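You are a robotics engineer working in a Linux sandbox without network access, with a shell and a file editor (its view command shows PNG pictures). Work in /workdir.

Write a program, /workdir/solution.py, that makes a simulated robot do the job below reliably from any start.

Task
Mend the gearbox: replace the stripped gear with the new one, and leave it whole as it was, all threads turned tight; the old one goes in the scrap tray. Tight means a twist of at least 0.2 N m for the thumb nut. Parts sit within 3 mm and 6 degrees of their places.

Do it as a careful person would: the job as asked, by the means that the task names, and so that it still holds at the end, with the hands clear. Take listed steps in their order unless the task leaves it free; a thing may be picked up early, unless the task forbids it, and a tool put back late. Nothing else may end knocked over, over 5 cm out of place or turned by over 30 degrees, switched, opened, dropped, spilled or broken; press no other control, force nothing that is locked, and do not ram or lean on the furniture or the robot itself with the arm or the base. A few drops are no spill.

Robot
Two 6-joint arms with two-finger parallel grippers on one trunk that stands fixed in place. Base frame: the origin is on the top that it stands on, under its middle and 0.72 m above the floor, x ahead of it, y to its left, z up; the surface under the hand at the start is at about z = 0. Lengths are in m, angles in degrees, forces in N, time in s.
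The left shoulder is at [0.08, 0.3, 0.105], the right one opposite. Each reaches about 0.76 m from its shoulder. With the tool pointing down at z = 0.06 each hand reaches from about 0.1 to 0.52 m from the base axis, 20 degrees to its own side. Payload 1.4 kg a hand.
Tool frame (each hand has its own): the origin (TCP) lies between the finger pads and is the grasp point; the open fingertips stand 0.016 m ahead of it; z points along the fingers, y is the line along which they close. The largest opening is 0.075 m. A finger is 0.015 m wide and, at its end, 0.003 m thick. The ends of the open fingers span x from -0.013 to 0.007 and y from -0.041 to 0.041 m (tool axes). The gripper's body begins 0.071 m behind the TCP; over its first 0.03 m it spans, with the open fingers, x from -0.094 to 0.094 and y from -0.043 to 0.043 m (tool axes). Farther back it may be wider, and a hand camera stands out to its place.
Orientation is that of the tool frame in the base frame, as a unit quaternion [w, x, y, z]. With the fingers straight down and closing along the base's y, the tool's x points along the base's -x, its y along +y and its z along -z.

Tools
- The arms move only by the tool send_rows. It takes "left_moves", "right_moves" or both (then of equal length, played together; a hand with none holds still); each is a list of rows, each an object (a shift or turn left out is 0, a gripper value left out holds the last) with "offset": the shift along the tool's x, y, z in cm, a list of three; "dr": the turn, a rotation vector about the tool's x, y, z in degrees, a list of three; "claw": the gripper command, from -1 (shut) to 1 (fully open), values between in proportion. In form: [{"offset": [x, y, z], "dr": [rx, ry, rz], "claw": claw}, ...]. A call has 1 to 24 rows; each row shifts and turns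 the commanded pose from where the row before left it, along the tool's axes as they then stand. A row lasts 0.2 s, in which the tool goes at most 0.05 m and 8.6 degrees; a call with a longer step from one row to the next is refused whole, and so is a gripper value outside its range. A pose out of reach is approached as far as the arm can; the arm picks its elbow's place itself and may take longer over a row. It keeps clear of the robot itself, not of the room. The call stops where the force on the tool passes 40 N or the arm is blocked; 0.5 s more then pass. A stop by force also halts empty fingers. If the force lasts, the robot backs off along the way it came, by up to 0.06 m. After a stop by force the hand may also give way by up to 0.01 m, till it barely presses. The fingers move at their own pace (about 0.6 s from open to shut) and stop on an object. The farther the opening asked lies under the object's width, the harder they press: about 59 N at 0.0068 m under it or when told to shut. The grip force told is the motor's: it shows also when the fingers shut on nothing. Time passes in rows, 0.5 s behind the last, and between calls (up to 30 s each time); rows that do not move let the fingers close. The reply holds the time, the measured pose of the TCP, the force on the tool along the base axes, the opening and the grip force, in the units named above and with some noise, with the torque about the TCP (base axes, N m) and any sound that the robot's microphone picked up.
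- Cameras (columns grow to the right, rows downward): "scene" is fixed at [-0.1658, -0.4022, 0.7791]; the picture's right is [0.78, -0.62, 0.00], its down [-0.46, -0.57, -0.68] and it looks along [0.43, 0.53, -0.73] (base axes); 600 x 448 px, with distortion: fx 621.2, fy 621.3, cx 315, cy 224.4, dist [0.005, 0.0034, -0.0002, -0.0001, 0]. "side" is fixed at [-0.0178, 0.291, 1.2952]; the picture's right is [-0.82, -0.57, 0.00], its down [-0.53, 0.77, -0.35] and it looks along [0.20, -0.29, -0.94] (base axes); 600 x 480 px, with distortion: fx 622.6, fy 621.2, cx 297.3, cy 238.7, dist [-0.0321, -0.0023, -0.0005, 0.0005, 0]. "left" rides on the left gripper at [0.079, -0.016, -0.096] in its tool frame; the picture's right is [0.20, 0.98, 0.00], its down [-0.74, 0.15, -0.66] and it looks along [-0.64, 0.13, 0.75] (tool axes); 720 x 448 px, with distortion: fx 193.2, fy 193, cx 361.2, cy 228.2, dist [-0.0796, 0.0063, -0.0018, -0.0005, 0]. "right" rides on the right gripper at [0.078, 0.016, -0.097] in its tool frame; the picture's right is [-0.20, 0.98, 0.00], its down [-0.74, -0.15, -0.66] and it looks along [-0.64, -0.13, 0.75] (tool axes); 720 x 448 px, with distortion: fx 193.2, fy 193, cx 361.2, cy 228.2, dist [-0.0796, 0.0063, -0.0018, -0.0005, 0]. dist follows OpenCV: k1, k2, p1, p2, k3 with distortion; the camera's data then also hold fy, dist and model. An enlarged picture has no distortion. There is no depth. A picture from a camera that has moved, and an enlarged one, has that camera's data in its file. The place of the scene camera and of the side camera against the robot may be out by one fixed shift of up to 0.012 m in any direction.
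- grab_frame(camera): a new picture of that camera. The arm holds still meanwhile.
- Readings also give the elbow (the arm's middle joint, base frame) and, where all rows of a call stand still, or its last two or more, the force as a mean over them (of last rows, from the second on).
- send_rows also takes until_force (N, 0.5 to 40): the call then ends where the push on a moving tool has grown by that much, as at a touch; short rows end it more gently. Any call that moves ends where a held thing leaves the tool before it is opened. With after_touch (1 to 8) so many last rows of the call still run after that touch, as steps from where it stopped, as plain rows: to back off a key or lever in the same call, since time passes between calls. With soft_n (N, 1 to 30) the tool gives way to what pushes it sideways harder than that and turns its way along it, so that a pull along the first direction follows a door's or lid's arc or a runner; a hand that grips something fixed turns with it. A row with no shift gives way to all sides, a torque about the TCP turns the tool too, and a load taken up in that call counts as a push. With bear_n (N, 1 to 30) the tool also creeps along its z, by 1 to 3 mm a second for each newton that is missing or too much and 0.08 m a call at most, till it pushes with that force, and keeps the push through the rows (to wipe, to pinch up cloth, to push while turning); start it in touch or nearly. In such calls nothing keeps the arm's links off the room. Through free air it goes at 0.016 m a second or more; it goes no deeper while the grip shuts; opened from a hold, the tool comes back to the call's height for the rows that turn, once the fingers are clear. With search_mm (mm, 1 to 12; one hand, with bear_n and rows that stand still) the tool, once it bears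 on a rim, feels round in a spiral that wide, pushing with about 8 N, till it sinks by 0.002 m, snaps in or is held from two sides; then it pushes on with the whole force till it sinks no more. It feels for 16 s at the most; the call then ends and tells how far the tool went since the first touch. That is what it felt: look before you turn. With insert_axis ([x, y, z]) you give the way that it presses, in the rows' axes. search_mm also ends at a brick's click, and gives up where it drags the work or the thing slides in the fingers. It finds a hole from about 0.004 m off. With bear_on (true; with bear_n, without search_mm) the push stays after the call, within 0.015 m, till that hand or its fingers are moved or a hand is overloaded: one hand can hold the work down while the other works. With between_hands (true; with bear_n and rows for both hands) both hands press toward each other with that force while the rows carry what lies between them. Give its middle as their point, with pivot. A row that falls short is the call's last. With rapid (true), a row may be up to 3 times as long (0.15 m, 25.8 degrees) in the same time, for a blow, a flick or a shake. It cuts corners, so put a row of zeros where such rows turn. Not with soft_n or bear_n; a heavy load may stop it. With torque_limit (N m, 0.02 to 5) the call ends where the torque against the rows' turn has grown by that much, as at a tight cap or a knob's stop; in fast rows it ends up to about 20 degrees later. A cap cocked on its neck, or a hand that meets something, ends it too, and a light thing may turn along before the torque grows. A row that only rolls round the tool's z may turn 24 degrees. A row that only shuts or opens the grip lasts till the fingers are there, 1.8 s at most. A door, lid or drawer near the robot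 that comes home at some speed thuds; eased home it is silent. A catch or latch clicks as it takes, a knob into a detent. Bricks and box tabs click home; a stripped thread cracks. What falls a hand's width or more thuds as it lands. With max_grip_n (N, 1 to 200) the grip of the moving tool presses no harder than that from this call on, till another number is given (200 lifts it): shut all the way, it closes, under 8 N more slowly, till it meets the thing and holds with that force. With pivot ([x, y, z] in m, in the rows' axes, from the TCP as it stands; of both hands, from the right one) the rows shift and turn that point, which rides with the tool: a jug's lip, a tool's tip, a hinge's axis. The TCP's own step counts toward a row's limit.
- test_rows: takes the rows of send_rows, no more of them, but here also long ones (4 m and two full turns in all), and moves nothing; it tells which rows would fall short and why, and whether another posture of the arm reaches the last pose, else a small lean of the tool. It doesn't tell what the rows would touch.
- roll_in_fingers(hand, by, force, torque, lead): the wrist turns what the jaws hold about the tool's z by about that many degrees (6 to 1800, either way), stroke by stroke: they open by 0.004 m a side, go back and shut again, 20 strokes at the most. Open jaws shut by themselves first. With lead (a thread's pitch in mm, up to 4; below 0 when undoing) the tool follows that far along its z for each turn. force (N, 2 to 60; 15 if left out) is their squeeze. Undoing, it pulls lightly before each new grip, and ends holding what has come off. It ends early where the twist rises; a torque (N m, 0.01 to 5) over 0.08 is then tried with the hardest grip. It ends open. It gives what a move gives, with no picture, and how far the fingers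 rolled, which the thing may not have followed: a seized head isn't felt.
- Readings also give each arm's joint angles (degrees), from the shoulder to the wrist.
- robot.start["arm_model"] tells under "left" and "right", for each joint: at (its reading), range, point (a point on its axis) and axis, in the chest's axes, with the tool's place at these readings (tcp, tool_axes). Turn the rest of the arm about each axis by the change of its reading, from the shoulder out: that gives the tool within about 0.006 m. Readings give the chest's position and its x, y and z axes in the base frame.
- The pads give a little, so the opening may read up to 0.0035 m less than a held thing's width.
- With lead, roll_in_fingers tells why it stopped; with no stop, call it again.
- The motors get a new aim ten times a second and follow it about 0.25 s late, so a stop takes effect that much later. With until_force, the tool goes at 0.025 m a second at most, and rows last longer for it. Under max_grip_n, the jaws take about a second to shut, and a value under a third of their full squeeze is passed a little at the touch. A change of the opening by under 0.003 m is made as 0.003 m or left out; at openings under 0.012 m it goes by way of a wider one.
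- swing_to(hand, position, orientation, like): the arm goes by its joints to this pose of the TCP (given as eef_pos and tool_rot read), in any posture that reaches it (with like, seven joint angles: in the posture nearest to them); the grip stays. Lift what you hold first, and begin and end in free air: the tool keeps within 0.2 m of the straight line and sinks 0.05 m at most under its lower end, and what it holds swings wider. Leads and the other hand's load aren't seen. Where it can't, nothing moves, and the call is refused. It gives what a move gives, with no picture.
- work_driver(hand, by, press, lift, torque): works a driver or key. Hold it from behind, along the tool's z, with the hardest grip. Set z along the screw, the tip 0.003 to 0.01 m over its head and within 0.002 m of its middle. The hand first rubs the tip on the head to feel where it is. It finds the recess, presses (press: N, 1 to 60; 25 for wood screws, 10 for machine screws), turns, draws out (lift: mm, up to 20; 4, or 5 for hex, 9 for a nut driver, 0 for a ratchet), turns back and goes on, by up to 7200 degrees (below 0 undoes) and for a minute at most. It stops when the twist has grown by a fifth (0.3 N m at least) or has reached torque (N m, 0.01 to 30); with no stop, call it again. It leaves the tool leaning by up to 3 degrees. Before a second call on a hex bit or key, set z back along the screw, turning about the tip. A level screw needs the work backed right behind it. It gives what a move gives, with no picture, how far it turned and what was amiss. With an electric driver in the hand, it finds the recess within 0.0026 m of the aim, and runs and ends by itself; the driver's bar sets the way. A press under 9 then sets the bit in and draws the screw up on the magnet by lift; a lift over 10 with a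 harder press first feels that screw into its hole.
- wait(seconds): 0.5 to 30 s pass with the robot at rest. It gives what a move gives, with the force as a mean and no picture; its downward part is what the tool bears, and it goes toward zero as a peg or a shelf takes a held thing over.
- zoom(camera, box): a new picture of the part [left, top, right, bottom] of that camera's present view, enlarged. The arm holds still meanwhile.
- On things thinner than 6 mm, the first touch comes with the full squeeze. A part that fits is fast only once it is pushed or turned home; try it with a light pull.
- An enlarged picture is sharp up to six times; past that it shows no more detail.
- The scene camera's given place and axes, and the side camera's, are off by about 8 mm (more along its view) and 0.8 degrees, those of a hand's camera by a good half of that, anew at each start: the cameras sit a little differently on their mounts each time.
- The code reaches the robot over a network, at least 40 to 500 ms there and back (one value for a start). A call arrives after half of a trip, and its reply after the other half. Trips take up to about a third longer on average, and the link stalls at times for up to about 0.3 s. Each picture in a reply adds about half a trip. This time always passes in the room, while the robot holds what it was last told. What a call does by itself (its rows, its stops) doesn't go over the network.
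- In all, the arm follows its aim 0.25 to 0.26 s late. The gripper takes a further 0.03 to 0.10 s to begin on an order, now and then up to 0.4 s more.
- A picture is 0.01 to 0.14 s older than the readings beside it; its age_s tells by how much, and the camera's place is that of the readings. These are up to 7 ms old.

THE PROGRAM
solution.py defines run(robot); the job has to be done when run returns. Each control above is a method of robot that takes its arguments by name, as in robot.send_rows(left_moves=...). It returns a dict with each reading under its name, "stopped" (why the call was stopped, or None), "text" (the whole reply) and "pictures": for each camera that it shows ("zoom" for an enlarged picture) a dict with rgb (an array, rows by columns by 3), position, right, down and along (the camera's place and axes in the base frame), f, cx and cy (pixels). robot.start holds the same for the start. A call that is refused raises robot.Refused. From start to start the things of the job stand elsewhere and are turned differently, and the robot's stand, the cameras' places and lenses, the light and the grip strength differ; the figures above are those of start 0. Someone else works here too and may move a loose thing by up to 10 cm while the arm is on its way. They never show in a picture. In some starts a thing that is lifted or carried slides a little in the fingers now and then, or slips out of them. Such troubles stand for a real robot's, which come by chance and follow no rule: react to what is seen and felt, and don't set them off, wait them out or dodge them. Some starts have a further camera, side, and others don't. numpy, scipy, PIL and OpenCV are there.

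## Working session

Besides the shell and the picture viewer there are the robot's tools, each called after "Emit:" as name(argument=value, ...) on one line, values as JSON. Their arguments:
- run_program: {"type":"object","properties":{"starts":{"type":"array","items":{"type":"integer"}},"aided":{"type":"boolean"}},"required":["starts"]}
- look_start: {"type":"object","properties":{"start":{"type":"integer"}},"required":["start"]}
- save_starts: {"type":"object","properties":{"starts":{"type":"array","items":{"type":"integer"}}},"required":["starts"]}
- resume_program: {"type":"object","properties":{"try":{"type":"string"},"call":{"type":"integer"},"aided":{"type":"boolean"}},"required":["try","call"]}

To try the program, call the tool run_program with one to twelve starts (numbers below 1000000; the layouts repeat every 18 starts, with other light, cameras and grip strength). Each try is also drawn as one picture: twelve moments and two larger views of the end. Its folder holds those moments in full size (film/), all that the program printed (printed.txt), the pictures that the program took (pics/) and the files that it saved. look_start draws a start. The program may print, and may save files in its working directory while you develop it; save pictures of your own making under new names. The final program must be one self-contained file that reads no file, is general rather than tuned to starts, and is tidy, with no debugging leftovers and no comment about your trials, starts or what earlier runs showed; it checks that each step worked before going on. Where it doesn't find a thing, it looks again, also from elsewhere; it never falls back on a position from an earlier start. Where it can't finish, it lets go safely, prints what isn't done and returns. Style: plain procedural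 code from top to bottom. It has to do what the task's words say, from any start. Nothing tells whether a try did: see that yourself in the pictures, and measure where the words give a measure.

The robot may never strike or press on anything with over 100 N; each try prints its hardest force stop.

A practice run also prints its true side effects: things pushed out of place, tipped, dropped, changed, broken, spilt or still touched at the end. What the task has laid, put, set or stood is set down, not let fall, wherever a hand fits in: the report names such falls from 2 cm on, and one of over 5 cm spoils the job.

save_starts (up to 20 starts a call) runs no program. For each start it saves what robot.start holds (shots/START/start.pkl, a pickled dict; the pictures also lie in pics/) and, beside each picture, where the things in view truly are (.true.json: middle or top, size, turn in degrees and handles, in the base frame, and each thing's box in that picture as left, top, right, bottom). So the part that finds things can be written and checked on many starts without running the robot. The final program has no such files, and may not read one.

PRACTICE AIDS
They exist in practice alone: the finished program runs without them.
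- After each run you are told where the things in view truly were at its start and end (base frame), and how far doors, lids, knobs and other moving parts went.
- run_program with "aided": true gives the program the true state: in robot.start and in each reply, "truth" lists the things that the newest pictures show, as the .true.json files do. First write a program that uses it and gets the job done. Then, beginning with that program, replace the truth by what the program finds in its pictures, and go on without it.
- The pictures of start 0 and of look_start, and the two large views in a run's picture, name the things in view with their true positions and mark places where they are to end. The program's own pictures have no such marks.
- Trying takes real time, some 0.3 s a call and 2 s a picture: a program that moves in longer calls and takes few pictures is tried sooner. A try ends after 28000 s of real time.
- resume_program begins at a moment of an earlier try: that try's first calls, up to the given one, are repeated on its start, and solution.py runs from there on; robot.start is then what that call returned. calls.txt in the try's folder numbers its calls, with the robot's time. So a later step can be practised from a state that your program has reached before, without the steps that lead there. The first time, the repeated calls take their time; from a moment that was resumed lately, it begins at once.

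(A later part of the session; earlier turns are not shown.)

```bash
cd /workdir && cat src/d_vision.py src/da_colour.py
```

```text
# ---------------------------------------------------------------- fitting shapes to pictures
# A body is a shape with its pose in the camera's frame.

def camera_pose(pic):
    axes = np.array([pic['right'], pic['down'], pic['along']]).T
    return pose(Rotation.from_matrix(axes).as_matrix(), pic['position'])


def project(pic, points):
    depth = np.maximum(points[..., 2], 1e-3)
    x, y = points[..., 0] / depth, points[..., 1] / depth
    if 'dist' in pic:
        k1, k2, p1, p2 = pic['dist'][:4]
        r = np.minimum(x * x + y * y, 9.)
        k = 1 + k1 * r + k2 * r * r
        x, y = x * k + 2 * p1 * x * y + p2 * (r + 2 * x * x), y * k + p1 * (r + 2 * y * y) + 2 * p2 * x * y
    return np.stack([pic['cx'] + pic['f'] * x, pic['cy'] + pic.get('fy', pic['f']) * y], -1)


def in_picture(pic, points, pixels):
    height, width = pic['rgb'].shape[:2]
    return (points[..., 2] > .02) & (pixels > 3).all(-1) & (pixels < [width - 4, height - 4]).all(-1)


def edges_of(shape, eye):
    points, directions = [np.zeros((0, 3))], [np.zeros((0, 3))]
    for feature in shape:
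        if 'points' in feature:
            points.append(feature['points'])
            directions.append(feature['directions'])
        elif 'flank' in feature:
            r, z0, z1, x = feature['flank']
            away = eye[:2] - [x, 0]
            spread = np.arccos(min(1, r / np.linalg.norm(away)))
            z = np.linspace(z0, z1, 2 + int((z1 - z0) / .0012))
            for angle in np.arctan2(away[1], away[0]) + np.array([-spread, spread]):
                points.append(np.c_[0 * z + x + r * np.cos(angle), 0 * z + r * np.sin(angle), z])
                directions.append(np.tile([0, 0, 1.], (len(z), 1)))
    return np.vstack(points), np.vstack(directions)


def hidden(points, bodies):
    covered = np.zeros(len(points), bool)
    for shape, T in bodies:
        back = inv(T)
        local = apply(back, points)
        for planes in (feature['planes'] for feature in shape if 'planes' in feature):
            start = local @ planes[:, :3].T + planes[:, 3]
            slope = planes[:, :3] @ back[:3, 3] + planes[:, 3] - start
            cross = -start / np.where(np.abs(slope) < 1e-12, 1e-12, slope)
            enter = np.maximum(np.where(slope < 0, cross, 0).max(1), 0)
            covered |= enter < np.minimum(np.where(slope >= 0, cross, 1).min(1), 1)
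    return covered


def seen_edges(pic, shape, T, others):
    """Visible edge points in the shape's frame, their pixels and their normals in the picture."""
    local, directions = edges_of(shape, inv(T)[:3, 3])
    points = apply(T, local)
    pixels = project(pic, points)
    keep = in_picture(pic, points, pixels)
    keep[keep] = ~hidden(points[keep], [(shape, T)] + others)
    along = project(pic, apply(T, local[keep] + 1e-4 * directions[keep])) - pixels[keep]
    along /= np.linalg.norm(along, axis=1, keepdims=True) + 1e-12
    return local[keep], pixels[keep], np.c_[-along[:, 1], along[:, 0]]


def sample(image, pixels):
    pixels = pixels.astype(np.float32)
    return cv2.remap(image, pixels[..., 0], pixels[..., 1], cv2.INTER_LINEAR, borderMode=cv2.BORDER_REPLICATE)


def tones(pic):
    if 'tones' not in pic:
        pic['tones'] = cv2.GaussianBlur(np.sqrt(pic['rgb'].astype(np.float32) + 12), (0, 0), .7)
    return pic['tones']


def edge_marks(pic, pixels, normals, reach):
    """Where each normal crosses an edge of the picture, and how clear that edge is."""
    steps = np.arange(-reach - 2., reach + 3)
    across = pixels[:, None] + normals[:, None] * steps[:, None]
    along = np.c_[normals[:, 1], -normals[:, 0]][:, None]
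    profile = sum(sample(tones(pic), across + k * along) for k in (-1.2, 0, 1.2)) / 3
    slope = np.linalg.norm(profile[:, 2:] - profile[:, :-2], axis=2) / 2
    a, b, c = slope[:, :-2], slope[:, 1:-1], slope[:, 2:]
    peak = (b > a) & (b >= c)
    at = steps[2:-2] + np.where(peak, .5 * (a - c) / np.minimum(a - 2 * b + c, -1e-9), 0)
    return at, np.where(peak, b ** 2 / (b ** 2 + .35 ** 2), 0)


def fit_edges(pic, shape, T, others, expected, spread, reaches):
    """Pulls the shape onto the picture's edges; spread is how far it may be from the expected pose."""
    prior = np.diag(1 / np.asarray(spread, float) ** 2)
    for reach in reaches:
        local, pixels, normals = seen_edges(pic, shape, T, others)
        if len(local) < 12:
            return {'T': T, 'info': np.zeros((6, 6)), 'share': 0., 'good': 0., 'score': -1.}
        at, clear = edge_marks(pic, pixels, normals, reach)
        J = np.stack([((project(pic, apply(T @ twist(v), local)) - pixels) * normals).sum(1) / 1e-5
                      for v in np.eye(6) * 1e-5], 1)
        gone = untwist(inv(expected) @ T)
        step = np.zeros(6)
        for width in np.geomspace(reach / 2, max(.7, reach / 6), 6):
            votes = clear * np.exp(-.5 * ((at - (J @ step)[:, None]) / width) ** 2)
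            total = votes.sum(1)
            weight = total / (total + .25) / (4 * width ** 2)
            info = J.T @ (J * weight[:, None])
            pull = J.T @ (weight * (votes * at).sum(1) / (total + 1e-9))
            step = np.linalg.solve(info + prior, pull - prior @ gone)
        T = T @ twist(step)
    good = (clear * np.exp(-.5 * (at - (J @ step)[:, None]) ** 2)).max(1)
    gone = untwist(inv(expected) @ T)
    return {'T': T, 'info': info, 'share': good.mean(), 'good': good.sum(),
            'score': good.sum() / (len(good) + 10) - .003 * gone @ prior @ gone}


def slide_to_match(pic, shape, T, others, span):
    """Moves the shape across the view, by up to span pixels, to where the edges run as it has them."""
    local, pixels, normals = seen_edges(pic, shape, T, others)
    if len(local) < 12:
        return T
    if 'grain' not in pic:
        half = cv2.resize(tones(pic), None, fx=.5, fy=.5, interpolation=cv2.INTER_AREA)
        gx, gy = cv2.Sobel(half, cv2.CV_32F, 1, 0) / 8, cv2.Sobel(half, cv2.CV_32F, 0, 1) / 8
        grain = np.dstack([(gx * gx - gy * gy).sum(2), 2 * (gx * gy).sum(2)])
        pic['grain'] = cv2.GaussianBlur(grain / ((gx * gx + gy * gy).sum(2) + .16)[..., None], (0, 0), .8)
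    n = max(2, int(span / 2))
    grain = np.pad(pic['grain'], ((n, n), (n, n), (0, 0)))
    wanted = np.c_[normals[:, 0] ** 2 - normals[:, 1] ** 2, 2 * normals.prod(1)].astype(np.float32)
    score = sum(grain[y:y + 2 * n + 1, x:x + 2 * n + 1] @ k
                for (x, y), k in zip(np.round(pixels / 2 - .25).astype(int), wanted))
    y, x = np.unravel_index(score.argmax(), score.shape)
    depth = np.median(apply(T, local)[:, 2])
    return shift(*(2 * np.array([x - n, y - n]) * depth / pic['f'])) @ T


def find_shape(pic, shape, guesses, others, spread, span):
    """The best fit from several guesses; span is how far off they may be, in m."""
    fits = []
    for guess in guesses:
        pixels = min(150, span * pic['f'] / max(.08, guess[2, 3]))
        for T in (guess, slide_to_match(pic, shape, guess, others, pixels)):
            fits.append(fit_edges(pic, shape, T, others, guess, spread, (9, 5, 3)))
        if span > .02:
            fits.append(fit_edges(pic, shape, T, others, guess, spread, (26, 15, 9, 5, 3)))
    return max(fits, key=lambda fit: fit['score'])


# ---------------------------------------------------------------- finding things by their colours
# A look is a list of (colour, weight, points); the points of one entry lie at one height.

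CELL = .004
GRID = np.dstack(np.meshgrid(np.arange(0, .68, CELL), np.arange(-.7, .7, CELL), indexing='ij'))


def colours(pic):
    """Soft masks for each colour, judged against the table's wood."""
    if 'colours' not in pic:
        red, green, blue = np.log(cv2.GaussianBlur(pic['rgb'].astype(np.float32), (0, 0), .6) + 8).transpose(2, 0, 1)
        warm, cold = red - green, blue - green
        wood = (warm > .1) & (warm < .5) & (cold > -.9) & (cold < -.2) & (green > 4)
        wood[len(wood) // 2:] = False
        warm, cold, light = (channel - np.median(channel[wood]) if wood.any() else channel - np.median(channel)
                             for channel in (warm, cold, green))

        def within(value, low, high, soft):
            return np.clip(np.minimum(value - low, high - value) / soft + .5, 0, 1)

        grey = within(cold, .13, .65, .1) * within(warm, -.33, .05, .1)
        masks = {'red': within(warm, .55, 9, .3),
                 'green': within(warm, -9, -.55, .2) * within(cold, -9, .05, .3),
                 'dull green': within(warm, -.75, -.27, .12) * within(cold, -.25, .4, .2),
                 'blue': within(cold, .7, 9, .3) * within(warm, -9, -.3, .2),
                 'yellow': within(cold, -9, -.45, .25) * within(warm, -.2, .45, .2),
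                 'grey': grey * within(light, -1.4, 9, .4),
                 'black': within(light, -9, -1, .4) * within(warm, -.35, .15, .15),
                 'wood': within(cold, -.55, .11, .1) * within(warm, -.11, .33, .1) * within(light, -1.2, 9, .4)}
        printed = cv2.dilate(np.maximum(masks['blue'], masks['dull green']), np.ones((25, 25)))
        pic['colours'] = dict(masks, thing=1 - masks['wood'], printed=printed, ground=masks['wood'] + masks['red'],
                              table=masks['wood'] * within(light, -.5, 9, .15))
    return pic['colours']


def patch(colour, weight, radii, z, x=0.):
    return colour, weight, np.vstack([circle(r, z, x, 4 + int(r / 2)) for r in radii]) * MM


def strip(colour, weight, corners, step=12., closed=False):
    return colour, weight, line(corners, step, closed)['points']


def border(colour, weight, a, b, z):
    return colour, weight, frame(a, b, z, step=14.)['points']


def round_look(colour, radius, z):
    return [patch(colour, 2, (.45 * radius, .8 * radius), z), patch('ground', 1, [radius + 7 + z / 3], 0)]


LOOKS = {
    'gearbox': [border('thing', 3, 125, 35, 14), border('grey', 1, 125, 34, 14), border('wood', 2, 140, 50, 0),
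                patch('red', .7, (20, 26), 22, X_RED)],
    'tray': [border('red', 2, 71, 51, 28), border('red', 1, 45, 25, 4), border('wood', 2, 86, 66, 15)],
    'leaflet': [strip('grey', 2, [[-204, 4, 10], [204, 4, 10]]), strip('grey', 1, [[-204, 60, 150], [204, 60, 150]]),
                strip('printed', .7, [[-150, 45, 110], [150, 45, 110]]), strip('wood', 2, [[-204, -10, 0], [204, -10, 0]]),
                strip('wood', .7, [[-222, 0, 0], [-222, 30, 0]]), strip('wood', .7, [[222, 0, 0], [222, 30, 0]]),
                strip('grey', .7, [[-200, 8, 20], [-180, 8, 20]]), strip('grey', .7, [[200, 8, 20], [180, 8, 20]])],
    'spool': round_look('grey', 21, 25), 'collar': round_look('yellow', 12, 8), 'spacer': round_look('black', 8, 8),
    'nut by the motor': round_look('yellow', 13, 10), 'nut by the spool': round_look('yellow', 13, 10),
    'blue gear': round_look('blue', 29, 19), 'new gear': round_look('green', 29, 19),
    'stripped gear': round_look('dull green', 29, 19),
    'motor': [patch('black', 1, (5, 12), 93), patch('yellow', .5, [14], 72), patch('thing', 2, [10], 40),
              patch('thing', 2, [6], 8), patch('wood', 1, [40], 0)],
    'cover': [border('grey', 2, 122, 18, 7), border('wood', 2, 138, 34, 3)],
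}
YAWS = {'gearbox': np.arange(0, 360, 5), 'tray': np.arange(0, 180, 6), 'leaflet': np.arange(-140, -39, 3),
        'cover': np.arange(0, 180, 4)}


def open_view(pic, bodies):
    """A mask of the picture's pixels that show none of these bodies."""
    height, width = pic['rgb'].shape[:2]
    pixels = np.dstack(np.meshgrid(np.arange(1.5, width, 4), np.arange(1.5, height, 4)))
    lens = np.array([[pic['f'], 0, pic['cx']], [0, pic.get('fy', pic['f']), pic['cy']], [0, 0, 1]])
    rays = cv2.undistortPoints(pixels.reshape(-1, 1, 2), lens, np.array(pic.get('dist', [0.] * 5)))[:, 0]
    clear = ~hidden(np.c_[rays, np.ones(len(rays))], bodies) & (np.linalg.norm(rays, axis=1) < 2.3)
    return cv2.resize(cv2.erode(clear.reshape(pixels.shape[:2]).astype(np.float32), np.ones((3, 3))), (width, height))


def on_grid(pic, camera, mask, colour, z):
    """A colour's mask laid on the table's grid at height z; where the picture does not tell, it is 0.3."""
    points = apply(inv(camera), np.dstack([GRID, np.full(GRID.shape[:2], z)]))
    pixels = project(pic, points)
    seen = in_picture(pic, points, pixels) * sample(mask, pixels)
    return (.3 + seen * (sample(colours(pic)[colour], pixels) - .3)).astype(np.float32)


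def match_look(pic, camera, mask, look, yaws):
    """How well the look fits at each cell of the grid, at its best yaw; and that yaw."""
    pad = int(max(np.linalg.norm(points[:, :2], axis=1).max() for _, _, points in look) / CELL) + 2
    rows, columns = GRID.shape[:2]
    scores = np.zeros((len(yaws), rows, columns), np.float32)
    for colour, weight, points in look:
        layer = cv2.GaussianBlur(on_grid(pic, camera, mask, colour, points[0, 2]), (0, 0), .5)
        layer = np.pad(layer, pad, constant_values=.3)
        for score, yaw in zip(scores, yaws):
            cells = np.round(apply(shift(yaw=yaw), points)[:, :2] / CELL).astype(int) + pad
            score += weight * np.log(sum(layer[i:i + rows, j:j + columns] for i, j in cells) / len(cells) + .03)
    return np.exp(scores.max(0) / sum(weight for _, weight, _ in look)), yaws[scores.argmax(0)]
```

```bash
cd /workdir && cat src/e_arm.py
```

```text
# ---------------------------------------------------------------- what the program knows
# The world is a dict. Its filter holds, for each arm, the lasting and the passing error of the six
# joint readings, and then the gearbox's x, y and yaw.

LASTING = np.array([1.5, 1.5, 2., 2., 2., 2.]) * DEG
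PASSING = np.array([.15, .15, .2, .4, .4, .4]) * DEG
FRICTION = np.array([.3, .55, .55, .38, .45, .48]) * DEG
STIFFNESS = np.array([80., 80, 80, 10, 10, 10])


class Unfinished(Exception):
    """The job cannot be carried on."""


class Setback(Exception):
    """A step has failed, and may be tried anew."""


def read_pose(reply, hand):
    w, x, y, z = reply[hand + '_tool_rot']
    return pose(Rotation.from_quat([x, y, z, w]).as_matrix(), reply[hand + '_eef_pos'])


def new_world(robot):
    world = {'robot': robot, 'arms': {}, 'parts': {}, 'state': np.zeros(27), 'heard': '',
             'gearbox': 'lost', 'tray': None, 'leaflet': None, 'free': None, 'kept for cover': None,
             'doubt': np.diag(np.r_[LASTING, PASSING, LASTING, PASSING, .05, .05, .3] ** 2)}
    for name in KINDS:
        world['parts'][name] = {'where': 'lost' if name == 'new gear' else 'box', 'rise': 0., 'spin': 0.,
                                'T': shift(.25), 'home': False}
    chest = np.array(robot.start['chest position'])
    for index, hand in enumerate(HANDS):
        model = robot.start['arm_model'][hand]
        axis = np.array(model['axis'])[JOINTS]
        tool = Rotation.from_matrix(np.array(model['tool_axes']).T).as_matrix()
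        pic = robot.start['pictures'][hand]
        world['arms'][hand] = {
            'hand': hand, 'slot': 12 * index, 'side': 1 - 2 * index,
            'at': np.radians(model['at'])[JOINTS], 'range': np.radians(model['range'])[JOINTS],
            'point': np.array(model['point'])[JOINTS] + chest, 'tool': pose(tool, model['tcp'] + chest),
            'axis': axis / np.linalg.norm(axis, axis=1, keepdims=True),
            'mount': inv(read_pose(robot.start, hand)) @ camera_pose(pic), 'lens': pic,
            'offset': np.zeros(6), 'bias': np.zeros(6), 'lead': np.zeros(6), 'holds': None, 'synced': False,
            'barred': []}
    take_readings(world, robot.start)
    for arm in world['arms'].values():
        arm['sent'] = arm['q'].copy()
    return world


def take_readings(world, reply):
    for hand, arm in world['arms'].items():
        q = np.radians(reply[hand + '_joint angles'])[JOINTS]
        T, J = forward(arm, q[None])
        weight = 1 / np.array([1e-4] * 3 + [1.5e-3] * 3)
        A, error = J[0] * weight[:, None], pose_errors(read_pose(reply, hand)[None], T)[0] * weight
        arm['q'] = q + np.linalg.solve(A.T @ A + np.eye(6) / 6e-4 ** 2, A.T @ error)
        arm['opening'] = reply[hand + '_opening']
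        arm['force'], arm['torque'] = np.array(reply[hand + '_contact_force']), np.array(reply[hand + '_torque'])


def tool_pose(arm):
    """Where the tool truly is."""
    return tool_at(arm, arm['q'] + arm['offset'])


def giving(arm, q, force):
    """How far the joints give way when a force pushes the tool down."""
    return -np.reshape(force, (-1, 1)) * forward(arm, np.atleast_2d(q))[1][:, 2] / STIFFNESS


def sag(arm, q):
    return giving(arm, q, KINDS[arm['holds']]['weight'] if arm['holds'] else 0.).reshape(q.shape)


def aimed_joints(arm):
    """Where the joints would truly be if they had no friction."""
    return arm['sent'] + arm['bias'] + arm['offset'] + sag(arm, arm['sent'])


def aim_of(arm):
    return tool_at(arm, aimed_joints(arm))


def box_pose(world):
    return shift(*world['state'][24:26], 0, world['state'][26])


def set_state(world, state, doubt):
    world['state'], world['doubt'] = state, doubt
    for arm in world['arms'].values():
        arm['offset'] = state[arm['slot']:arm['slot'] + 6] + state[arm['slot'] + 6:arm['slot'] + 12]


def let_drift(world, arm, travel):
    """The errors of the readings change as the joints travel."""
    keep, noise = np.ones(27), np.zeros(27)
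    slot = arm['slot']
    keep[slot + 6:slot + 12] = np.exp(-(travel + .1 * travel.max()) / (6 * DEG))
    noise[slot + 6:slot + 12] = PASSING ** 2 * (1 - keep[slot + 6:slot + 12] ** 2)
    noise[slot:slot + 6] = (.2 * DEG) ** 2 * travel
    set_state(world, world['state'] * keep, world['doubt'] * np.outer(keep, keep) + np.diag(noise))


def box_may_have_moved(world, distance):
    world['doubt'][24:, 24:] += np.diag([distance, distance, 8 * distance]) ** 2


def learn_from_box(world, arm, q, fit):
    """Updates the filter with the gearbox's pose as the arm's camera saw it from joint readings q."""
    def expected(state):
        slot = arm['slot']
        camera = tool_at(arm, q + state[slot:slot + 6] + state[slot + 6:slot + 12]) @ arm['mount']
        return untwist(inv(fit['T']) @ inv(camera) @ shift(*state[24:26], 0, state[26]))

    noise = np.linalg.inv(fit['info'] + np.eye(6)) * 2 + np.diag([1e-4] * 3 + [1e-3] * 3) ** 2
    start, state = world['state'], world['state']
    for _ in range(2):
        error = expected(state)
        H = np.stack([(expected(state + v) - error) / 1e-5 for v in np.eye(27) * 1e-5], 1)
        surprise = -error - H @ (start - state)
        if surprise @ np.linalg.solve(H @ world['doubt'] @ H.T + noise, surprise) > 40:
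            box_may_have_moved(world, np.linalg.norm(surprise[:3]) + .1 * abs(surprise[5]))
        gain = world['doubt'] @ H.T @ np.linalg.inv(H @ world['doubt'] @ H.T + noise)
        state = start + gain @ surprise
    doubt = world['doubt'] - gain @ H @ world['doubt']
    set_state(world, state, (doubt + doubt.T) / 2)


# ---------------------------------------------------------------- moving

def call(world, name, **arguments):
    reply = getattr(world['robot'], name)(**arguments)
    take_readings(world, reply)
    world['heard'] += str(reply.get('heard') or '')
    for arm in world['arms'].values():
        held = arm['holds']
        if held and (arm['opening'] < KINDS[held]['width'] - .008 or 'left the tool' in str(reply['stopped'])):
            lost_aim(arm)
            drop_from_hand(world, arm)
    return reply


def drop_from_hand(world, arm):
    name, arm['holds'] = arm['holds'], None
    part = world['parts'][name]
    part['where'], part['T'] = 'lost', tool_pose(arm) @ part['in hand']
    raise Setback('the %s has left the fingers' % name)


def lost_aim(arm):
    arm['sent'], arm['lead'], arm['synced'] = arm['q'].copy(), np.zeros(6), False


def sync(world, arm):
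    """Rows only add to the commanded pose; this states it outright where it may have drifted."""
    if arm['synced']:
        return
    arm['sent'], arm['lead'] = np.clip(arm['sent'], *(arm['range'] + [DEG / 2, -DEG / 2]).T), np.zeros(6)
    T = tool_at(arm, arm['sent'])
    x, y, z, w = Rotation.from_matrix(T[:3, :3]).as_quat().tolist()
    try:
        call(world, 'swing_to', hand=arm['hand'], position=T[:3, 3].tolist(), orientation=[w, x, y, z],
             like=np.degrees(np.insert(arm['sent'], 2, 0)).tolist())
    except world['robot'].Refused:
        return
    arm['synced'] = True


def play(world, arm, route, claw=None, lead=True, **options):
    """Sends a route of joint commands as rows; tells whether it was stopped on the way.

    With lead, each joint's command runs ahead by what its friction takes."""
    route = np.vstack([arm['sent'], route])
    steps = np.diff(route, axis=0)
    most = np.array([.04, 7.6 * DEG]) * (3 if options.get('rapid') else 1)
    ahead = arm['lead']
    fine = [route[0] + ahead]
    for q, step in zip(route, steps):
        ahead = np.clip(ahead + 3 * step, -FRICTION, FRICTION) * lead
        start, end = fine[-1], np.clip(q + step + ahead, *(arm['range'] + [DEG / 4, -DEG / 4]).T)
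        move = untwist(inv(tool_at(arm, start)) @ tool_at(arm, end))
        count = 1 + int(max(np.linalg.norm(move.reshape(2, 3), axis=1) / most) / 1.1)
        fine += [start + (end - start) * (k + 1) / count for k in range(count)]
    poses = forward(arm, np.array(fine))[0]
    moves = [untwist(inv(a) @ b) for a, b in zip(poses, poses[1:])]
    rows = [{'offset': (100 * move[:3]).round(5).tolist(), 'dr': (move[3:] / DEG).round(5).tolist()} for move in moves]
    if claw is not None:
        rows[0]['claw'] = claw
    let_drift(world, arm, np.maximum(np.ptp(route, axis=0) - 2 * DEG, np.abs(steps.sum(0))))
    for first in range(0, len(rows), 24):
        reply = call(world, 'send_rows', **{arm['hand'] + '_moves': rows[first:first + 24]}, **options)
        if 'would meet' in reply['text']:
            lost_aim(arm)
            arm['barred'].append(poses[-1])
            raise Setback('the robot itself is in the way of the %s hand' % arm['hand'])
        if reply['stopped']:
            lost_aim(arm)
            return True
    arm['sent'], arm['lead'] = route[-1], fine[-1] - route[-1]
    return False


def commands_for(arm, q):
    return np.clip(q - arm['offset'] - arm['bias'] - sag(arm, q), *(arm['range'] + [DEG / 2, -DEG / 2]).T)


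def on_the_way(arm, q0, q1, start, goal, share):
    """True joint angles along a straight line, which bends round the arm's own foot."""
    between = q0 + (q1 - q0) * share
    poses = forward(arm, between)[0]
    poses[:, :3, 3] = start[:3, 3] + (goal[:3, 3] - start[:3, 3]) * share
    away = poses[:-1, :2, 3] - arm['point'][0, :2]
    poses[:-1, :2, 3] += away * np.maximum(0, .13 / np.linalg.norm(away, axis=1, keepdims=True) - 1)
    return inverse(arm, poses, between, DEG / 2)[0]


def route_through(arm, goals, pace):
    """Joint commands for straight lines through true tool poses, at pace m/s."""
    q, start, route = aimed_joints(arm), aim_of(arm), []
    for goal in goals:
        end = inverse(arm, [goal], margin=DEG / 2)[0][0]
        length = np.linalg.norm(goal[:3, 3] - start[:3, 3])
        count = 1 + int(max(length / (.2 * pace), np.abs(end - q).max() / (7 * DEG)))
        share = np.arange(1, count + 1)[:, None] / count
        route.append(commands_for(arm, on_the_way(arm, q, end, start, goal, share)))
        q, start = end, goal
    return np.vstack(route)


def glide(world, arm, *goals, pace=.15, claw=None, **options):
    sync(world, arm)
    return play(world, arm, route_through(arm, goals, pace), claw, **options)


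def go(world, arm, *goals, pace=.15, claw=None):
    """A glide through free air."""
    if glide(world, arm, *goals, pace=pace, claw=claw):
        raise Setback('the %s hand has met something' % arm['hand'])
    arm['bias'] += .1 * np.clip(arm['q'] + arm['offset'] - aimed_joints(arm), -.6 * DEG, .6 * DEG) - .1 * arm['bias']


def quiver(size, count):
    """A fading tremor of the joints, which works their friction off."""
    return size * np.array([(1 - k / count) * (-1) ** k for k in range(count + 1)])[:, None] * [.7, 1, -1, 1, 1, 1]


def settle(world, arm, goal, size=1.5 * DEG, count=14):
    sync(world, arm)
    route = route_through(arm, [goal], .1)
    if play(world, arm, np.vstack([route, route[-1] + quiver(size, count)]), lead=False):
        raise Setback('the %s hand has met something' % arm['hand'])
    arm['bias'] += .5 * np.clip(arm['q'] + arm['offset'] - aimed_joints(arm), -DEG, DEG)


def pushing(arm, goals, force):
    """Joint commands that push down with this force when the tool is held at these poses."""
    q = inverse(arm, goals, arm['q'] + arm['offset'], DEG / 2)[0]
    return commands_for(arm, q + giving(arm, q, force))


def claw_for(opening):
    return float(np.clip(2 * opening / .075 - 1, -1, 1))


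def set_jaws(world, arm, opening, **options):
    call(world, 'send_rows', **{arm['hand'] + '_moves': [{'claw': claw_for(opening)}]}, **options)


# ---------------------------------------------------------------- looking with a hand camera

def zoom_on(world, arm, points):
    """An enlarged picture of points that are given in the tool's frame."""
    lens = arm['lens']
    height, width = lens['rgb'].shape[:2]
    pixels = np.clip(project(lens, apply(inv(arm['mount']), points)), [110, 4], [width - 110, height - 4])
    low, high = pixels.min(0), pixels.max(0)
    size = np.array([1, height / width]) * np.clip(max((high - low) * [1, width / height]) + 16, width / 6, width)
    corner = np.clip((low + high - size) / 2, 0, [width, height] - size)
    box = np.r_[corner, corner + size].round().astype(int).tolist()
    pic = world['robot'].zoom(camera=arm['hand'], box=box)['pictures']['zoom']
    pic['q'] = arm['q'].copy()
    return pic


def hand_body(arm):
    return hand_shape(arm['opening'], 1.2), inv(arm['mount'])


def locate_camera(world, arm):
    """Finds the camera's true place in the tool's frame from the fingers at two openings."""
    given = inv(arm['mount'])
    for _ in range(3):
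        information, pull = np.diag(1 / np.array([.004] * 3 + [.005] * 3) ** 2), np.zeros(6)
        fits = []
        for opening in (.075, .03):
            set_jaws(world, arm, opening)
            shape = finger_shape(arm['opening'])
            pic = zoom_on(world, arm, edges_of(shape, None)[0])
            guesses = [fit['T'] for fit in fits] + [raised(given, depth) for depth in (0, -.006, .006)]
            fits.append(find_shape(pic, shape, guesses, [], [.006] * 3 + [.006] * 3, .012))
            information = information + fits[-1]['info']
            pull = pull + fits[-1]['info'] @ untwist(inv(given) @ fits[-1]['T'])
        if min(fit['share'] for fit in fits) > .55:
            arm['mount'] = inv(given @ twist(np.linalg.solve(information, pull)))
            return
        glide(world, arm, shift(-.02, 0, .01) @ aim_of(arm) @ shift(yaw=-.3 * arm['side']))
    raise Unfinished('the %s camera does not show its fingers' % arm['hand'])


def box_shape(world, skip=()):
    shape = list(BASE)
    for name, part in world['parts'].items():
        if part['where'] == 'box' and name not in skip:
            shape += seated(KINDS[name]['body'], raised(KINDS[name]['seat'], part['rise']))
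    return shape


def seat_pose(world, name):
    return box_pose(world) @ KINDS[name]['seat'] @ shift(yaw=world['parts'][name]['spin'])


def part_pose(world, name):
    part = world['parts'][name]
    return raised(seat_pose(world, name), part['rise']) if part['where'] == 'box' else part['T']


def bodies_around(world, arm, skip=()):
    """What may hide things from the arm's camera."""
    to_camera = inv(tool_pose(arm) @ arm['mount'])
    bodies = [hand_body(arm)]
    if 'gearbox' not in skip and world['gearbox'] == 'found':
        bodies.append((box_shape(world, skip), to_camera @ box_pose(world)))
    for name, part in world['parts'].items():
        if name not in skip and part['where'] == 'table':
            bodies.append((KINDS[name]['body'], to_camera @ part['T']))
        elif name not in skip and name == arm['holds']:
            bodies.append((KINDS[name]['body'], inv(arm['mount']) @ part['in hand']))
    return bodies


def look_at_box(world, arm, without=(), widen=True, guess=None):
    """Refines where the gearbox is against the hand; tells whether it is seen there."""
    shape, box = box_shape(world, without), box_pose(world) if guess is None else guess
    pic = zoom_on(world, arm, apply(inv(tool_pose(arm)) @ box, skin_of(shape)))
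    expected = inv(tool_pose(arm) @ arm['mount']) @ box
    others = bodies_around(world, arm, ['gearbox'])
    others += [(KINDS[name]['body'], expected @ raised(KINDS[name]['seat'], world['parts'][name]['rise']))
               for name in without]
    span = .008 if widen else .003
    fit = find_shape(pic, shape, [expected], others, [span] * 3 + [4 * span] * 3, span)
    trusted = fit['share'] > .45 and guess is None
    for attempt in range(3 * widen):
        if fit['share'] > .62:
            break
        around = fit['T'] if attempt else expected
        guesses = [shift(*around[:3, 3] * farther) @ around @ shift(yaw=angle * DEG)
                   for farther, angle in ((0, -6), (0, 6), (-.04, 0), (.04, 0), (-.08, 0), (.08, 0))]
        other = find_shape(pic, shape, guesses, others, [.02] * 3 + [.1] * 3, .03)
        if other['good'] > 1.05 * fit['good']:
            fit, trusted = other, False
        elif attempt or trusted:
            break
    if not (trusted or fit['share'] > .53) or fit['good'] < 80:
        return False
    learn_from_box(world, arm, arm['q'], fit)
    return True


def check_box(world, arm):
    if not look_at_box(world, arm):
        world['gearbox'] = 'lost'
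        raise Setback('the gearbox is not where it was')


def fit_part(pic, name, guess, others, spread, span):
    """Fits a part, trying the turns at which its teeth, lobes or flats may stand."""
    kind = KINDS[name]
    turns = [0, -.25, .25, .5] if kind['detail'] else [0]
    fits = [find_shape(pic, kind['body'] + kind['detail'], [guess @ shift(yaw=k * kind['period'])], others, spread, span)
            for k in turns]
    return max(fits + [dict(fits[0], score=fits[0]['score'] + .02)], key=lambda fit: fit['score'])


def look_in_hand(world, arm):
    """Refines how the held part sits in the fingers; tells whether it is seen there."""
    name = arm['holds']
    part, kind = world['parts'][name], KINDS[name]
    skin = skin_of(kind['body'])
    pic = zoom_on(world, arm, apply(part['in hand'], skin))
    guess = inv(arm['mount']) @ part['in hand']
    fit = fit_part(pic, name, guess, [hand_body(arm)], [.002] * 3 + [2 * DEG] * 2 + [.3], .003)
    if fit['share'] < .6:
        slid = [inv(arm['mount']) @ twist([0, 0, z, 0, angle * DEG, 0]) @ part['in hand']
                for z in (0, .004) for angle in (0, -8, 8)]
        fits = [fit_part(pic, name, T, [hand_body(arm)], [.004] * 3 + [6 * DEG] * 2 + [.3], .008) for T in slid]
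        fit = max(fits + [dict(fit, score=fit['score'] + .05)], key=lambda fit: fit['score'])
    if fit['share'] < .4:
        return False
    part['in hand'] = arm['mount'] @ fit['T']
    return True


def look_at_part(world, arm, name, span=.018, least=.45):
    """Refines where a part stands on the table; tells whether it is seen there."""
    part, kind = world['parts'][name], KINDS[name]
    camera = tool_pose(arm) @ arm['mount']
    skin = skin_of(kind['body'])
    pic = zoom_on(world, arm, apply(inv(tool_pose(arm)) @ part['T'], skin + span * np.sign(skin) * [1, 1, 0]))
    spread = [span, span, .003, DEG, DEG, .3 if name != 'cover' else .05]
    fit = fit_part(pic, name, inv(camera) @ part['T'], bodies_around(world, arm, [name]), spread, span)
    if fit['share'] < least:
        return False
    T = camera @ fit['T']
    part['T'] = shift(*T[:3, 3], yaw_of(T))
    return True


def look_at_seat(world, arm, name, rises=(0, -.003, .003, .007)):
    """Measures how high a part stands over its seat; tells whether it is seen there."""
    part, kind = world['parts'][name], KINDS[name]
    if not look_at_box(world, arm, [name], name != 'cover') and name != 'cover':
        return False
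    seat = seat_pose(world, name)
    skin = skin_of(kind['body'])
    skin = skin + .004 * np.sign(skin) + [0, 0, part['rise']]
    pic = zoom_on(world, arm, apply(inv(tool_pose(arm)) @ seat, np.vstack([skin, skin + [0, 0, max(rises)]])))
    seat = inv(tool_pose(arm) @ arm['mount']) @ seat
    others = bodies_around(world, arm, [name])
    spread = [.0005, .0005, .004, DEG / 2, DEG / 2, .3 if kind['detail'] else .01]
    fits = [fit_part(pic, name, seat @ shift(z=part['rise'] + z), others, spread, .001) for z in rises]
    fit = max(fits, key=lambda fit: fit['score'])
    if fit['share'] < .45 or (inv(seat) @ fit['T'])[2, 3] < -.0025:
        return False
    part['rise'] = (inv(seat) @ fit['T'])[2, 3]
    say('rise', name, part['rise'] * 1000, fit['share'])
    return True


def shaft_turn(world, arm):
    """The turn at which the output shaft's flats stand, if they are seen."""
    shaft = box_pose(world) @ shift(X_RED * MM)
    pic = zoom_on(world, arm, apply(inv(tool_pose(arm)) @ shaft, np.vstack([circle(.015, .07), circle(.015, .1)])))
    guess = inv(tool_pose(arm) @ arm['mount']) @ shaft
    fit = find_shape(pic, SHAFT_HEX + [drum(5.4, 75, 92)], [guess @ shift(yaw=k * 10 * DEG) for k in range(6)],
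                     bodies_around(world, arm, ['gearbox']), [.001] * 3 + [.002] * 2 + [.3], .001)
    return yaw_of(inv(guess) @ fit['T']) if fit['share'] > .4 else None
```

```bash
cd /workdir && cat src/f_plan.py src/fa_find.py
```

```text
# ---------------------------------------------------------------- planning

FIXTURES = np.vstack([circle(r * MM, z, x) + [0, y, 0]
                      for x, y, r, top in ((0, 0, 30, .4), (.06, .3, 80, .12), (.06, -.3, 80, .12))
                      for z in np.arange(0, top + .01, .02)]
                     + [line([[55, -240, z], [55, 240, z]], 15.)['points'] for z in (0, 20, 40, 60)])
HOPELESS = 60


def known_things(world):
    """Points on each thing whose place is known."""
    things = {}
    if world['gearbox'] == 'found':
        things['gearbox'] = apply(box_pose(world), skin_of(BASE))
    for name, part in world['parts'].items():
        if part['where'] == 'table' or part['where'] == 'box' and world['gearbox'] == 'found':
            things[name] = apply(part_pose(world, name), skin_of(KINDS[name]['body']))
    for name, points in (('tray', TRAY), ('leaflet', LEAFLET)):
        if world[name] is not None:
            things[name] = apply(world[name], points)
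    return things


def obstacles(world, skip=()):
    return np.vstack([FIXTURES] + [points for name, points in known_things(world).items() if name not in skip])


def clearance(T, shape, points):
    """How far the shape's solids are at least from the points."""
    local = apply(inv(T), points[np.linalg.norm(points[:, :2] - T[:2, 3], axis=1) < .17])
    return min((local @ feature['planes'][:, :3].T + feature['planes'][:, 3]).max(1).min(initial=.1)
               for feature in shape if 'planes' in feature)


def whole_hand(opening):
    return hand_shape(opening) + [slab(36, 38, -150, -68, 88)]


def grasp_pose(name, yaw, pitch):
    """The tool's pose in the part's frame."""
    height = KINDS[name]['tip'] + .004 + .004 * abs(np.sin(pitch))
    return pointing_down(0, 0, height, yaw, pitch) @ shift(0 if name in NUTS else -.001, 0, -.012)


def is_barred(arm, poses):
    """Which poses are much like one that the arm could not take."""
    barred = np.zeros(len(poses), bool)
    for T in arm['barred']:
        error = pose_errors(poses, T[None])
        barred |= (np.linalg.norm(error[:, :2], axis=1) < .02) & (np.linalg.norm(error[:, 3:], axis=1) < 15 * DEG)
    return barred


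def tall_things(points):
    """The points of the leaflet's upper part, which the hand gives a wider berth."""
    return points[(points[:, 2] > .135) & (points[:, 0] > .1)]


def pose_costs(arm, name, poses, lift, points):
    """The cost of holding the part with the tool at each of these poses, and up to lift above them."""
    cost = 1e3 * is_barred(arm, poses)
    for height in (0, lift):
        q, error = inverse(arm, raised(poses, height), margin=DEG)
        q = q - arm['offset']
        spare = np.minimum(q - arm['range'][:, 0], arm['range'][:, 1] - q).min(1) / DEG
        cost += np.maximum(0, 6 - spare) ** 2 / 8 + 3 * np.linalg.norm(error[:, 3:], axis=1) / DEG
        cost += 1e3 * (np.linalg.norm(error[:, :3], axis=1) > .001) + np.maximum(0, 35 - q[:, 2] / DEG) / 4
    hand = whole_hand(KINDS[name]['width'] + .016)
    for i in np.flatnonzero(cost < HOPELESS):
        gap = clearance(poses[i], hand, points) / MM
        cost[i] += max(0, 8 - gap) ** 2 / 12 + 1e3 * (gap < 0)
        cost[i] += max(0, 25 - clearance(poses[i], hand, tall_things(points)) / MM) ** 2 / 40
    return cost + 5 * np.linalg.norm(poses[:, :2, 3] - arm['point'][0, :2], axis=1)


def in_box(T):
    return T[2, 3] > .01


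def end_costs(world, arm, name, T, grasps):
    """The cost of each grasp where the part is taken or put, at T."""
    kind, poses = KINDS[name], T @ np.array(grasps)
    if np.linalg.norm(T[:2, 3] - arm['point'][0, :2]) > .56:
        return np.full(len(poses), 1e3)
    if not in_box(T):
        return pose_costs(arm, name, poses, .03, obstacles(world, [name]))
    if name in NUTS:
        return np.full(len(poses), 20 / (np.ptp(stroke_of(world, arm, name)) + .01))
    lift = kind['entry'] - kind['seat'][2, 3] + .012
    across = 1.5 * (poses[:, :2, 0] @ box_pose(world)[:2, 0]) ** 2
    return pose_costs(arm, name, poses, lift, obstacles(world, [name])) + across


def over_nut(world, name, yaw, rise=None):
    foot = raised(box_pose(world) @ KINDS[name]['seat'], world['parts'][name]['rise'] if rise is None else rise)
    return pointing_down(*foot[:3, 3], yaw) @ shift(-.001, 0, -KINDS[name]['tip'] - .016)


def stroke_of(world, arm, name):
    """The widest span of tool turns over which the arm can work the nut."""
    away = (box_pose(world) @ KINDS[name]['seat'])[:2, 3] - arm['point'][0, :2]
    yaws = np.arctan2(away[1], away[0]) + np.arange(-130, 131, 4) * DEG
    poses = np.array([over_nut(world, name, yaw, 0.) for yaw in yaws])
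    error = inverse(arm, raised(poses, .007), margin=1.5 * DEG)[1]
    hand, points = whole_hand(.036), obstacles(world, [name])
    tall = tall_things(points)
    fine = (np.linalg.norm(error[:, :3], axis=1) < .0005) & (np.linalg.norm(error[:, 3:], axis=1) < DEG)
    fine &= ~is_barred(arm, poses)
    fine &= np.array([clearance(T, hand, points) > .001 and clearance(T, hand, tall) > .013 for T in poses])
    ends = np.flatnonzero(np.diff(np.r_[0, fine, 0])).reshape(-1, 2)
    return max(((yaws[a], yaws[b - 1]) for a, b in ends), key=np.ptp, default=(0, 0))


def spin_costs(name, goal, spins):
    """The cost of putting the part at goal turned by these spins."""
    kind = KINDS[name]
    if name == 'cover':
        return np.where(np.abs(wrap(spins)) < DEG, 0, 1e3)
    if kind['free'] or not in_box(goal):
        return .3 * np.abs(wrap(spins))
    return np.where(np.abs(wrap(spins, kind['period'])) < DEG, 6. * (np.abs(wrap(spins)) > DEG), 1e3)


def plan_move(world, name, start, goal, hands=HANDS, known=None):
    """The best way to carry a part from start to goal, as (cost, arm, grasp). known keeps the ends' costs."""
    yaws = np.arange(0, 360, 180 if name == 'cover' else 10) * DEG
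    known = {} if known is None else known
    best = (np.inf, None, None)
    pitches = [0] if name in NUTS else [0, 6, -6, 12, -12, 20, -20, 28, -28]
    for along, pitch in itertools.product([0, .035, -.035] if name == 'cover' else [0], pitches):
        grasps = [shift(along) @ grasp_pose(name, yaw, pitch * DEG) for yaw in yaws]
        for hand in hands:
            cost = abs(pitch) / 3 + 200 * abs(along) + spin_costs(name, goal, yaws[None] - yaws[:, None])
            for T, shape in ((start, (-1, 1)), (goal, (1, -1))):
                key = hand, along, pitch, T.tobytes()
                if cost.min() < min(best[0] - 2, HOPELESS) and key not in known:
                    known[key] = end_costs(world, world['arms'][hand], name, T, grasps)
                cost = cost + known.get(key, np.full(1, 1e3)).reshape(shape)
            if cost.min() < best[0]:
                best = (cost.min(), world['arms'][hand], grasps[cost.min(1).argmin()])
    return best


def plan_put(world, arm, goal):
    """The goal, turned as the arm best reaches it with the part as it is held."""
    name = arm['holds']
    spins = np.arange(0, 360, 10) * DEG
    grasps = [shift(yaw=spin) @ inv(world['parts'][name]['in hand']) for spin in spins]
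    cost = end_costs(world, arm, name, goal, grasps) + spin_costs(name, goal, spins)
    return goal @ shift(yaw=spins[cost.argmin()])


def free_spots(world, name, hands):
    """Places on the table where the part could stand, within these arms' reach, the handiest first."""
    kind, start = KINDS[name], part_pose(world, name)
    cells = GRID[::3, ::3].reshape(-1, 2)
    reach = np.array([np.linalg.norm(cells - world['arms'][hand]['point'][0, :2], axis=1) for hand in hands])
    usable = ((reach > .16) & (reach < .46)).all(0) & (cells[:, 0] > .09)
    cells, reach = cells[usable], reach[:, usable].max(0)
    things = known_things(world)
    things['stand'] = FIXTURES
    if world['kept for cover'] is not None and name != 'cover':
        things['kept'] = apply(world['kept for cover'], skin_of(COVER))
    things.pop(name, None)
    wishes = {'leaflet': .1, 'motor': .075, 'gearbox': .05, 'new gear': .045}
    room = cv2.distanceTransform(world['free'].astype(np.uint8), cv2.DIST_L2, 5) * CELL
    trees = {other: cKDTree(points[:, :2]) for other, points in things.items()}
    spots = []
    for yaw in np.arange(0, 360, 15) * DEG if name == 'cover' else [0]:
        spine = np.outer(np.linspace(-.11, .11, 9) if name == 'cover' else [0], [np.cos(yaw), np.sin(yaw)])
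        points, radius = cells[:, None] + spine, .028 if name == 'cover' else kind['radius']
        index = np.round((points - GRID[0, 0]) / CELL).astype(int).clip(0, np.array(room.shape) - 1)
        cost = 1e3 * (room[index[..., 0], index[..., 1]].min(1) < radius + .008)
        cost += 12 * np.linalg.norm(cells - start[:2, 3], axis=1) + 60 * np.maximum(0, reach - .36)
        cost += 60 * np.maximum(0, .2 - reach) + (name == 'cover') * abs(wrap(yaw - yaw_of(start)))
        for other, tree in trees.items():
            gap = tree.query(points)[0].min(1) - radius
            wish = max(wishes.get(other, .035), .085 * (name == 'motor'))
            cost += 1e3 * (gap < .4 * wish) + 12 * np.maximum(0, 1 - gap / wish) ** 2
        spots += [(cost[i], shift(*cells[i], 0, yaw)) for i in np.flatnonzero(cost < 1e3)]
    chosen = []
    for cost, T in sorted(spots, key=lambda spot: spot[0]):
        if all(np.abs(T - other)[:2] @ [.03, .03, 0, 1] @ [1, 1] > .04 for _, other in chosen):
            chosen.append((cost, T))
            if len(chosen) == 8:
                break
    return chosen


def plan_parking(world, name, onward=None, hands=HANDS):
    """The best way to stand a part on the table, as (cost, arm, grasp, spot); onward is where it goes next."""
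    start, known, best = part_pose(world, name), {}, (np.inf, None, None, None)
    for reaching in [[hand] for hand in hands] if onward is None else [HANDS]:
        for cost, spot in free_spots(world, name, reaching):
            if cost < best[0]:
                move, arm, grasp = plan_move(world, name, start, spot, hands if onward is not None else reaching, known)
                cost += move if onward is None else move + plan_move(world, name, spot, onward, HANDS, known)[0]
                best = min(best, (cost, arm, grasp, spot), key=lambda plan: plan[0])
    return best


def way_clearance(world, arm, ends, opening, points):
    """How near the hand, or what it holds, comes to anything between two poses."""
    q = inverse(arm, ends, margin=DEG / 2)[0]
    count = 2 + int(max(np.linalg.norm(ends[1][:3, 3] - ends[0][:3, 3]) / .015, np.ptp(q, axis=0).max() / (8 * DEG)))
    poses = forward(arm, on_the_way(arm, *q, *ends, np.linspace(0, 1, count)[:, None]))[0]
    hand, name = whole_hand(opening), arm['holds']
    gaps = [clearance(T, hand, points) for T in poses]
    if name:
        gaps += [clearance(T @ world['parts'][name]['in hand'], KINDS[name]['body'], points) for T in poses]
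    return min(gaps)


def travel(world, arm, goal, opening=None, lowest=0., halt=False):
    """Up, across and down to the goal, as low as the way is clear; with halt it ends over the goal."""
    arm['synced'] = False
    sync(world, arm)
    start, points = aim_of(arm), obstacles(world)
    tops = np.arange(max(start[2, 3] - .03 * (start[2, 3] > .16), goal[2, 3], lowest), .27, .008)
    best = (-np.inf, None)
    for top in tops if len(tops) else [start[2, 3]]:
        ends = [raised(T, max(0, top - T[2, 3])) for T in (start, goal)]
        gap = way_clearance(world, arm, ends, max(arm['opening'], opening or 0), points)
        best = max(best, (gap - .05 * top, ends), key=lambda way: way[0])
        if gap > .017:
            break
    stops = best[1] + [goal] * (not halt)
    stops = [T for before, T in zip([start] + stops, stops) if np.abs(T - before).max() > .002] or [stops[-1]]
    say('travel', best[0] * 1000, best[1][1][:3, 3] * 1000)
    go(world, arm, *stops, claw=None if opening is None else claw_for(opening))


def rest_pose(arm):
    return pointing_down(.2, .4 * arm['side'], .18, .5 * arm['side'])


def take_turn(world, arm):
    """Gets the other arm out of the way."""
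    for other in world['arms'].values():
        if other is not arm and np.linalg.norm(aim_of(other)[:3, 3] - rest_pose(other)[:3, 3]) > .03:
            travel(world, other, rest_pose(other))


# ---------------------------------------------------------------- searching the table

def take_view(world, arm):
    pic = world['robot'].grab_frame(camera=arm['hand'])['pictures'][arm['hand']]
    hiding = [hand_body(arm)]
    if arm['holds']:
        hiding.append((KINDS[arm['holds']]['body'], inv(arm['mount']) @ world['parts'][arm['holds']]['in hand']))
    return {'pic': pic, 'arm': arm, 'q': arm['q'].copy(), 'hiding': hiding}


def view_pose(view):
    return tool_at(view['arm'], view['q'] + view['arm']['offset']) @ view['arm']['mount']


def look_of(world, name):
    look = list(LOOKS[name])
    for other, part in world['parts'].items():
        if name == 'gearbox' and part['where'] == 'box':
            look += [(colour, .5, points + KINDS[other]['seat'][:3, 3]) for colour, _, points in LOOKS[other][:2]
                     if colour in ('yellow', 'blue') or other == 'spool' and colour == 'grey']
    return look


def search(world, views, name, least):
    """Where a thing may stand, judged by its colours in these views; the likeliest first."""
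    things = known_things(world)
    in_gearbox = [other for other in things if other in KINDS and world['parts'][other]['where'] == 'box']
    skip = [name, 'tray'] + (in_gearbox if name == 'gearbox' else [])
    others = [solid(np.vstack([points, points * [1, 1, 0]]) / MM) for other, points in things.items()
              if other not in skip and other not in in_gearbox]
    others += [solid(things[other] / MM) for other in in_gearbox if other not in skip]
    found = []
    for view in views:
        camera = view_pose(view)
        mask = open_view(view['pic'], view['hiding'] + [(others, inv(camera))])
        scores, yaws = match_look(view['pic'], camera, mask, look_of(world, name), DEG * np.array(YAWS.get(name, [0])))
        for _ in range(3):
            cell = np.unravel_index(scores.argmax(), scores.shape)
            say('  search', name, 'p%d' % view['pic'].get('n', 0), '%.2f' % scores[cell], GRID[cell] * 1000, round(yaws[cell] / DEG)) if scores[cell] > least and _ == 0 or len(views) == 1 and _ == 0 else 0
            if scores[cell] > least:
                distance = np.linalg.norm(GRID[cell] - camera[:2, 3])
                found.append((scores[cell] - .2 * distance, shift(*GRID[cell], 0, yaws[cell])))
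            scores[np.linalg.norm(GRID - GRID[cell], axis=2) < .04] = 0
    return [T for _, T in sorted(found, key=lambda item: -item[0])]


def viewing_pose(arm, point, swivel=0., height=.19):
    """A pose high over the table from which the hand camera sees the point beside the fingers."""
    away = point[:2] - arm['point'][0, :2]
    distance = np.linalg.norm(away)
    reach = np.clip(distance + .02, .17, .27)
    pitch = np.clip(np.arctan2(distance - reach + .08, .29) - 13 * DEG, 0, 35 * DEG)
    place = arm['point'][0, :2] + away * reach / distance
    return pointing_down(*place, height, np.arctan2(away[1], away[0]) + swivel, pitch)


def survey_poses(arm):
    side = arm['side']
    return [pointing_down(.24, .38 * side, .2, .35 * side, .05), pointing_down(.22, .15 * side, .2, -.2 * side),
            pointing_down(.24, .27 * side, .2, -side)]


def nearest_arms(world, point):
    return sorted(world['arms'].values(), key=lambda arm: np.linalg.norm(point[:2] - arm['point'][0, :2]))


def look_around(world, point):
    """Takes each arm in turn to ever new places that show the point, and then the whole table."""
    arms = [arm for arm in world['arms'].values() if arm['holds']] or nearest_arms(world, point)
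    tour = [(arm, viewing_pose(arm, point, swivel * DEG)) for arm in arms for swivel in (0, 50, -50)]
    for arm, T in tour + [(arm, T) for arm in arms for T in survey_poses(arm)]:
        take_turn(world, arm)
        travel(world, arm, T, None if arm['holds'] else .03, .18)
        yield arm


def spot_box(world, arm, view):
    """Tells whether the gearbox is made out in a view that the arm has just taken."""
    for guess in search(world, [view], 'gearbox', .47)[:2]:
        if look_at_box(world, arm, guess=guess):
            world['gearbox'] = 'found'
            return True
    return False


def find_box(world):
    box_may_have_moved(world, .03)
    for arm in look_around(world, box_pose(world)[:3, 3]):
        if spot_box(world, arm, take_view(world, arm)):
            return
    raise Unfinished('the gearbox is not to be found')


def find_tray(world):
    for arm in look_around(world, box_pose(world)[:3, 3] if world['tray'] is None else world['tray'][:3, 3]):
        for world['tray'] in search(world, [take_view(world, arm)], 'tray', .7):
            return
    raise Unfinished('the scrap tray is not to be found')


def find_part(world, name):
    """Looks for a part on its pin, if it was last near it, and on the table."""
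    part, kind = world['parts'][name], KINDS[name]
    last = part['T']
    over_pin = np.linalg.norm((inv(seat_pose(world, name)) @ last)[:2, 3]) < .02
    for arm in look_around(world, last[:3, 3]):
        part['rise'] = 0.
        if over_pin and look_at_seat(world, arm, name, np.arange(0, kind['entry'] - kind['seat'][2, 3], .004)):
            part['where'] = 'box'
            return
        places = search(world, [take_view(world, arm)], name, .6)
        for T in sorted(places, key=lambda T: np.linalg.norm(T[:2, 3] - last[:2, 3]) > .16):
            for flip in (0, np.pi) if name == 'cover' else (yaw_of(last),):
                part['T'] = T @ shift(yaw=flip)
                if look_at_part(world, arm, name, least=.55):
                    part['where'] = 'table'
                    return
    raise Unfinished('the %s is not to be found standing' % name)


def survey(world):
    """Locates the cameras, the gearbox, the tray, the new gear, the leaflet and the free part of the table."""
    arms, views = list(world['arms'].values()), []
    for arm in arms:
        start = aim_of(arm)
        go(world, arm, pointing_down(start[0, 3] - .01, start[1, 3], .175, 0, .2), survey_poses(arm)[0])
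        locate_camera(world, arm)
    for arm in arms:
        for T in survey_poses(arm) + [None]:
            go(world, arm, rest_pose(arm) if T is None else T)
            views += [] if T is None else [take_view(world, arm)]
    for T in search(world, views, 'gearbox', .47)[:1]:
        world['state'][24:] = *T[:2, 3], yaw_of(T)
    for arm in nearest_arms(world, box_pose(world)[:3, 3]):
        take_turn(world, arm)
        for swivel in (0, 35 * DEG, -35 * DEG):
            go(world, arm, viewing_pose(arm, box_pose(world)[:3, 3], swivel))
            views.append(take_view(world, arm))
            if not (swivel and world['gearbox'] == 'found' and look_at_box(world, arm)):
                spot_box(world, arm, views[-1])
    if world['gearbox'] == 'lost':
        find_box(world)
    world['leaflet'] = next(iter(search(world, views, 'leaflet', .6)), None)
    world['tray'] = next(iter(search(world, views, 'tray', .7)), None)
    if world['tray'] is None:
        find_tray(world)
    for T in search(world, views, 'new gear', .7)[:1]:
        world['parts']['new gear'].update(where='table', T=T)
    table = [on_grid(view['pic'], view_pose(view), open_view(view['pic'], view['hiding']), 'table', 0) for view in views]
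    free = cv2.medianBlur((np.max(table, axis=0) > .6).astype(np.uint8), 5)
    world['free'] = (free > 0) & (np.abs(GRID[..., 1]) < .52) & (GRID[..., 0] > .05)
```

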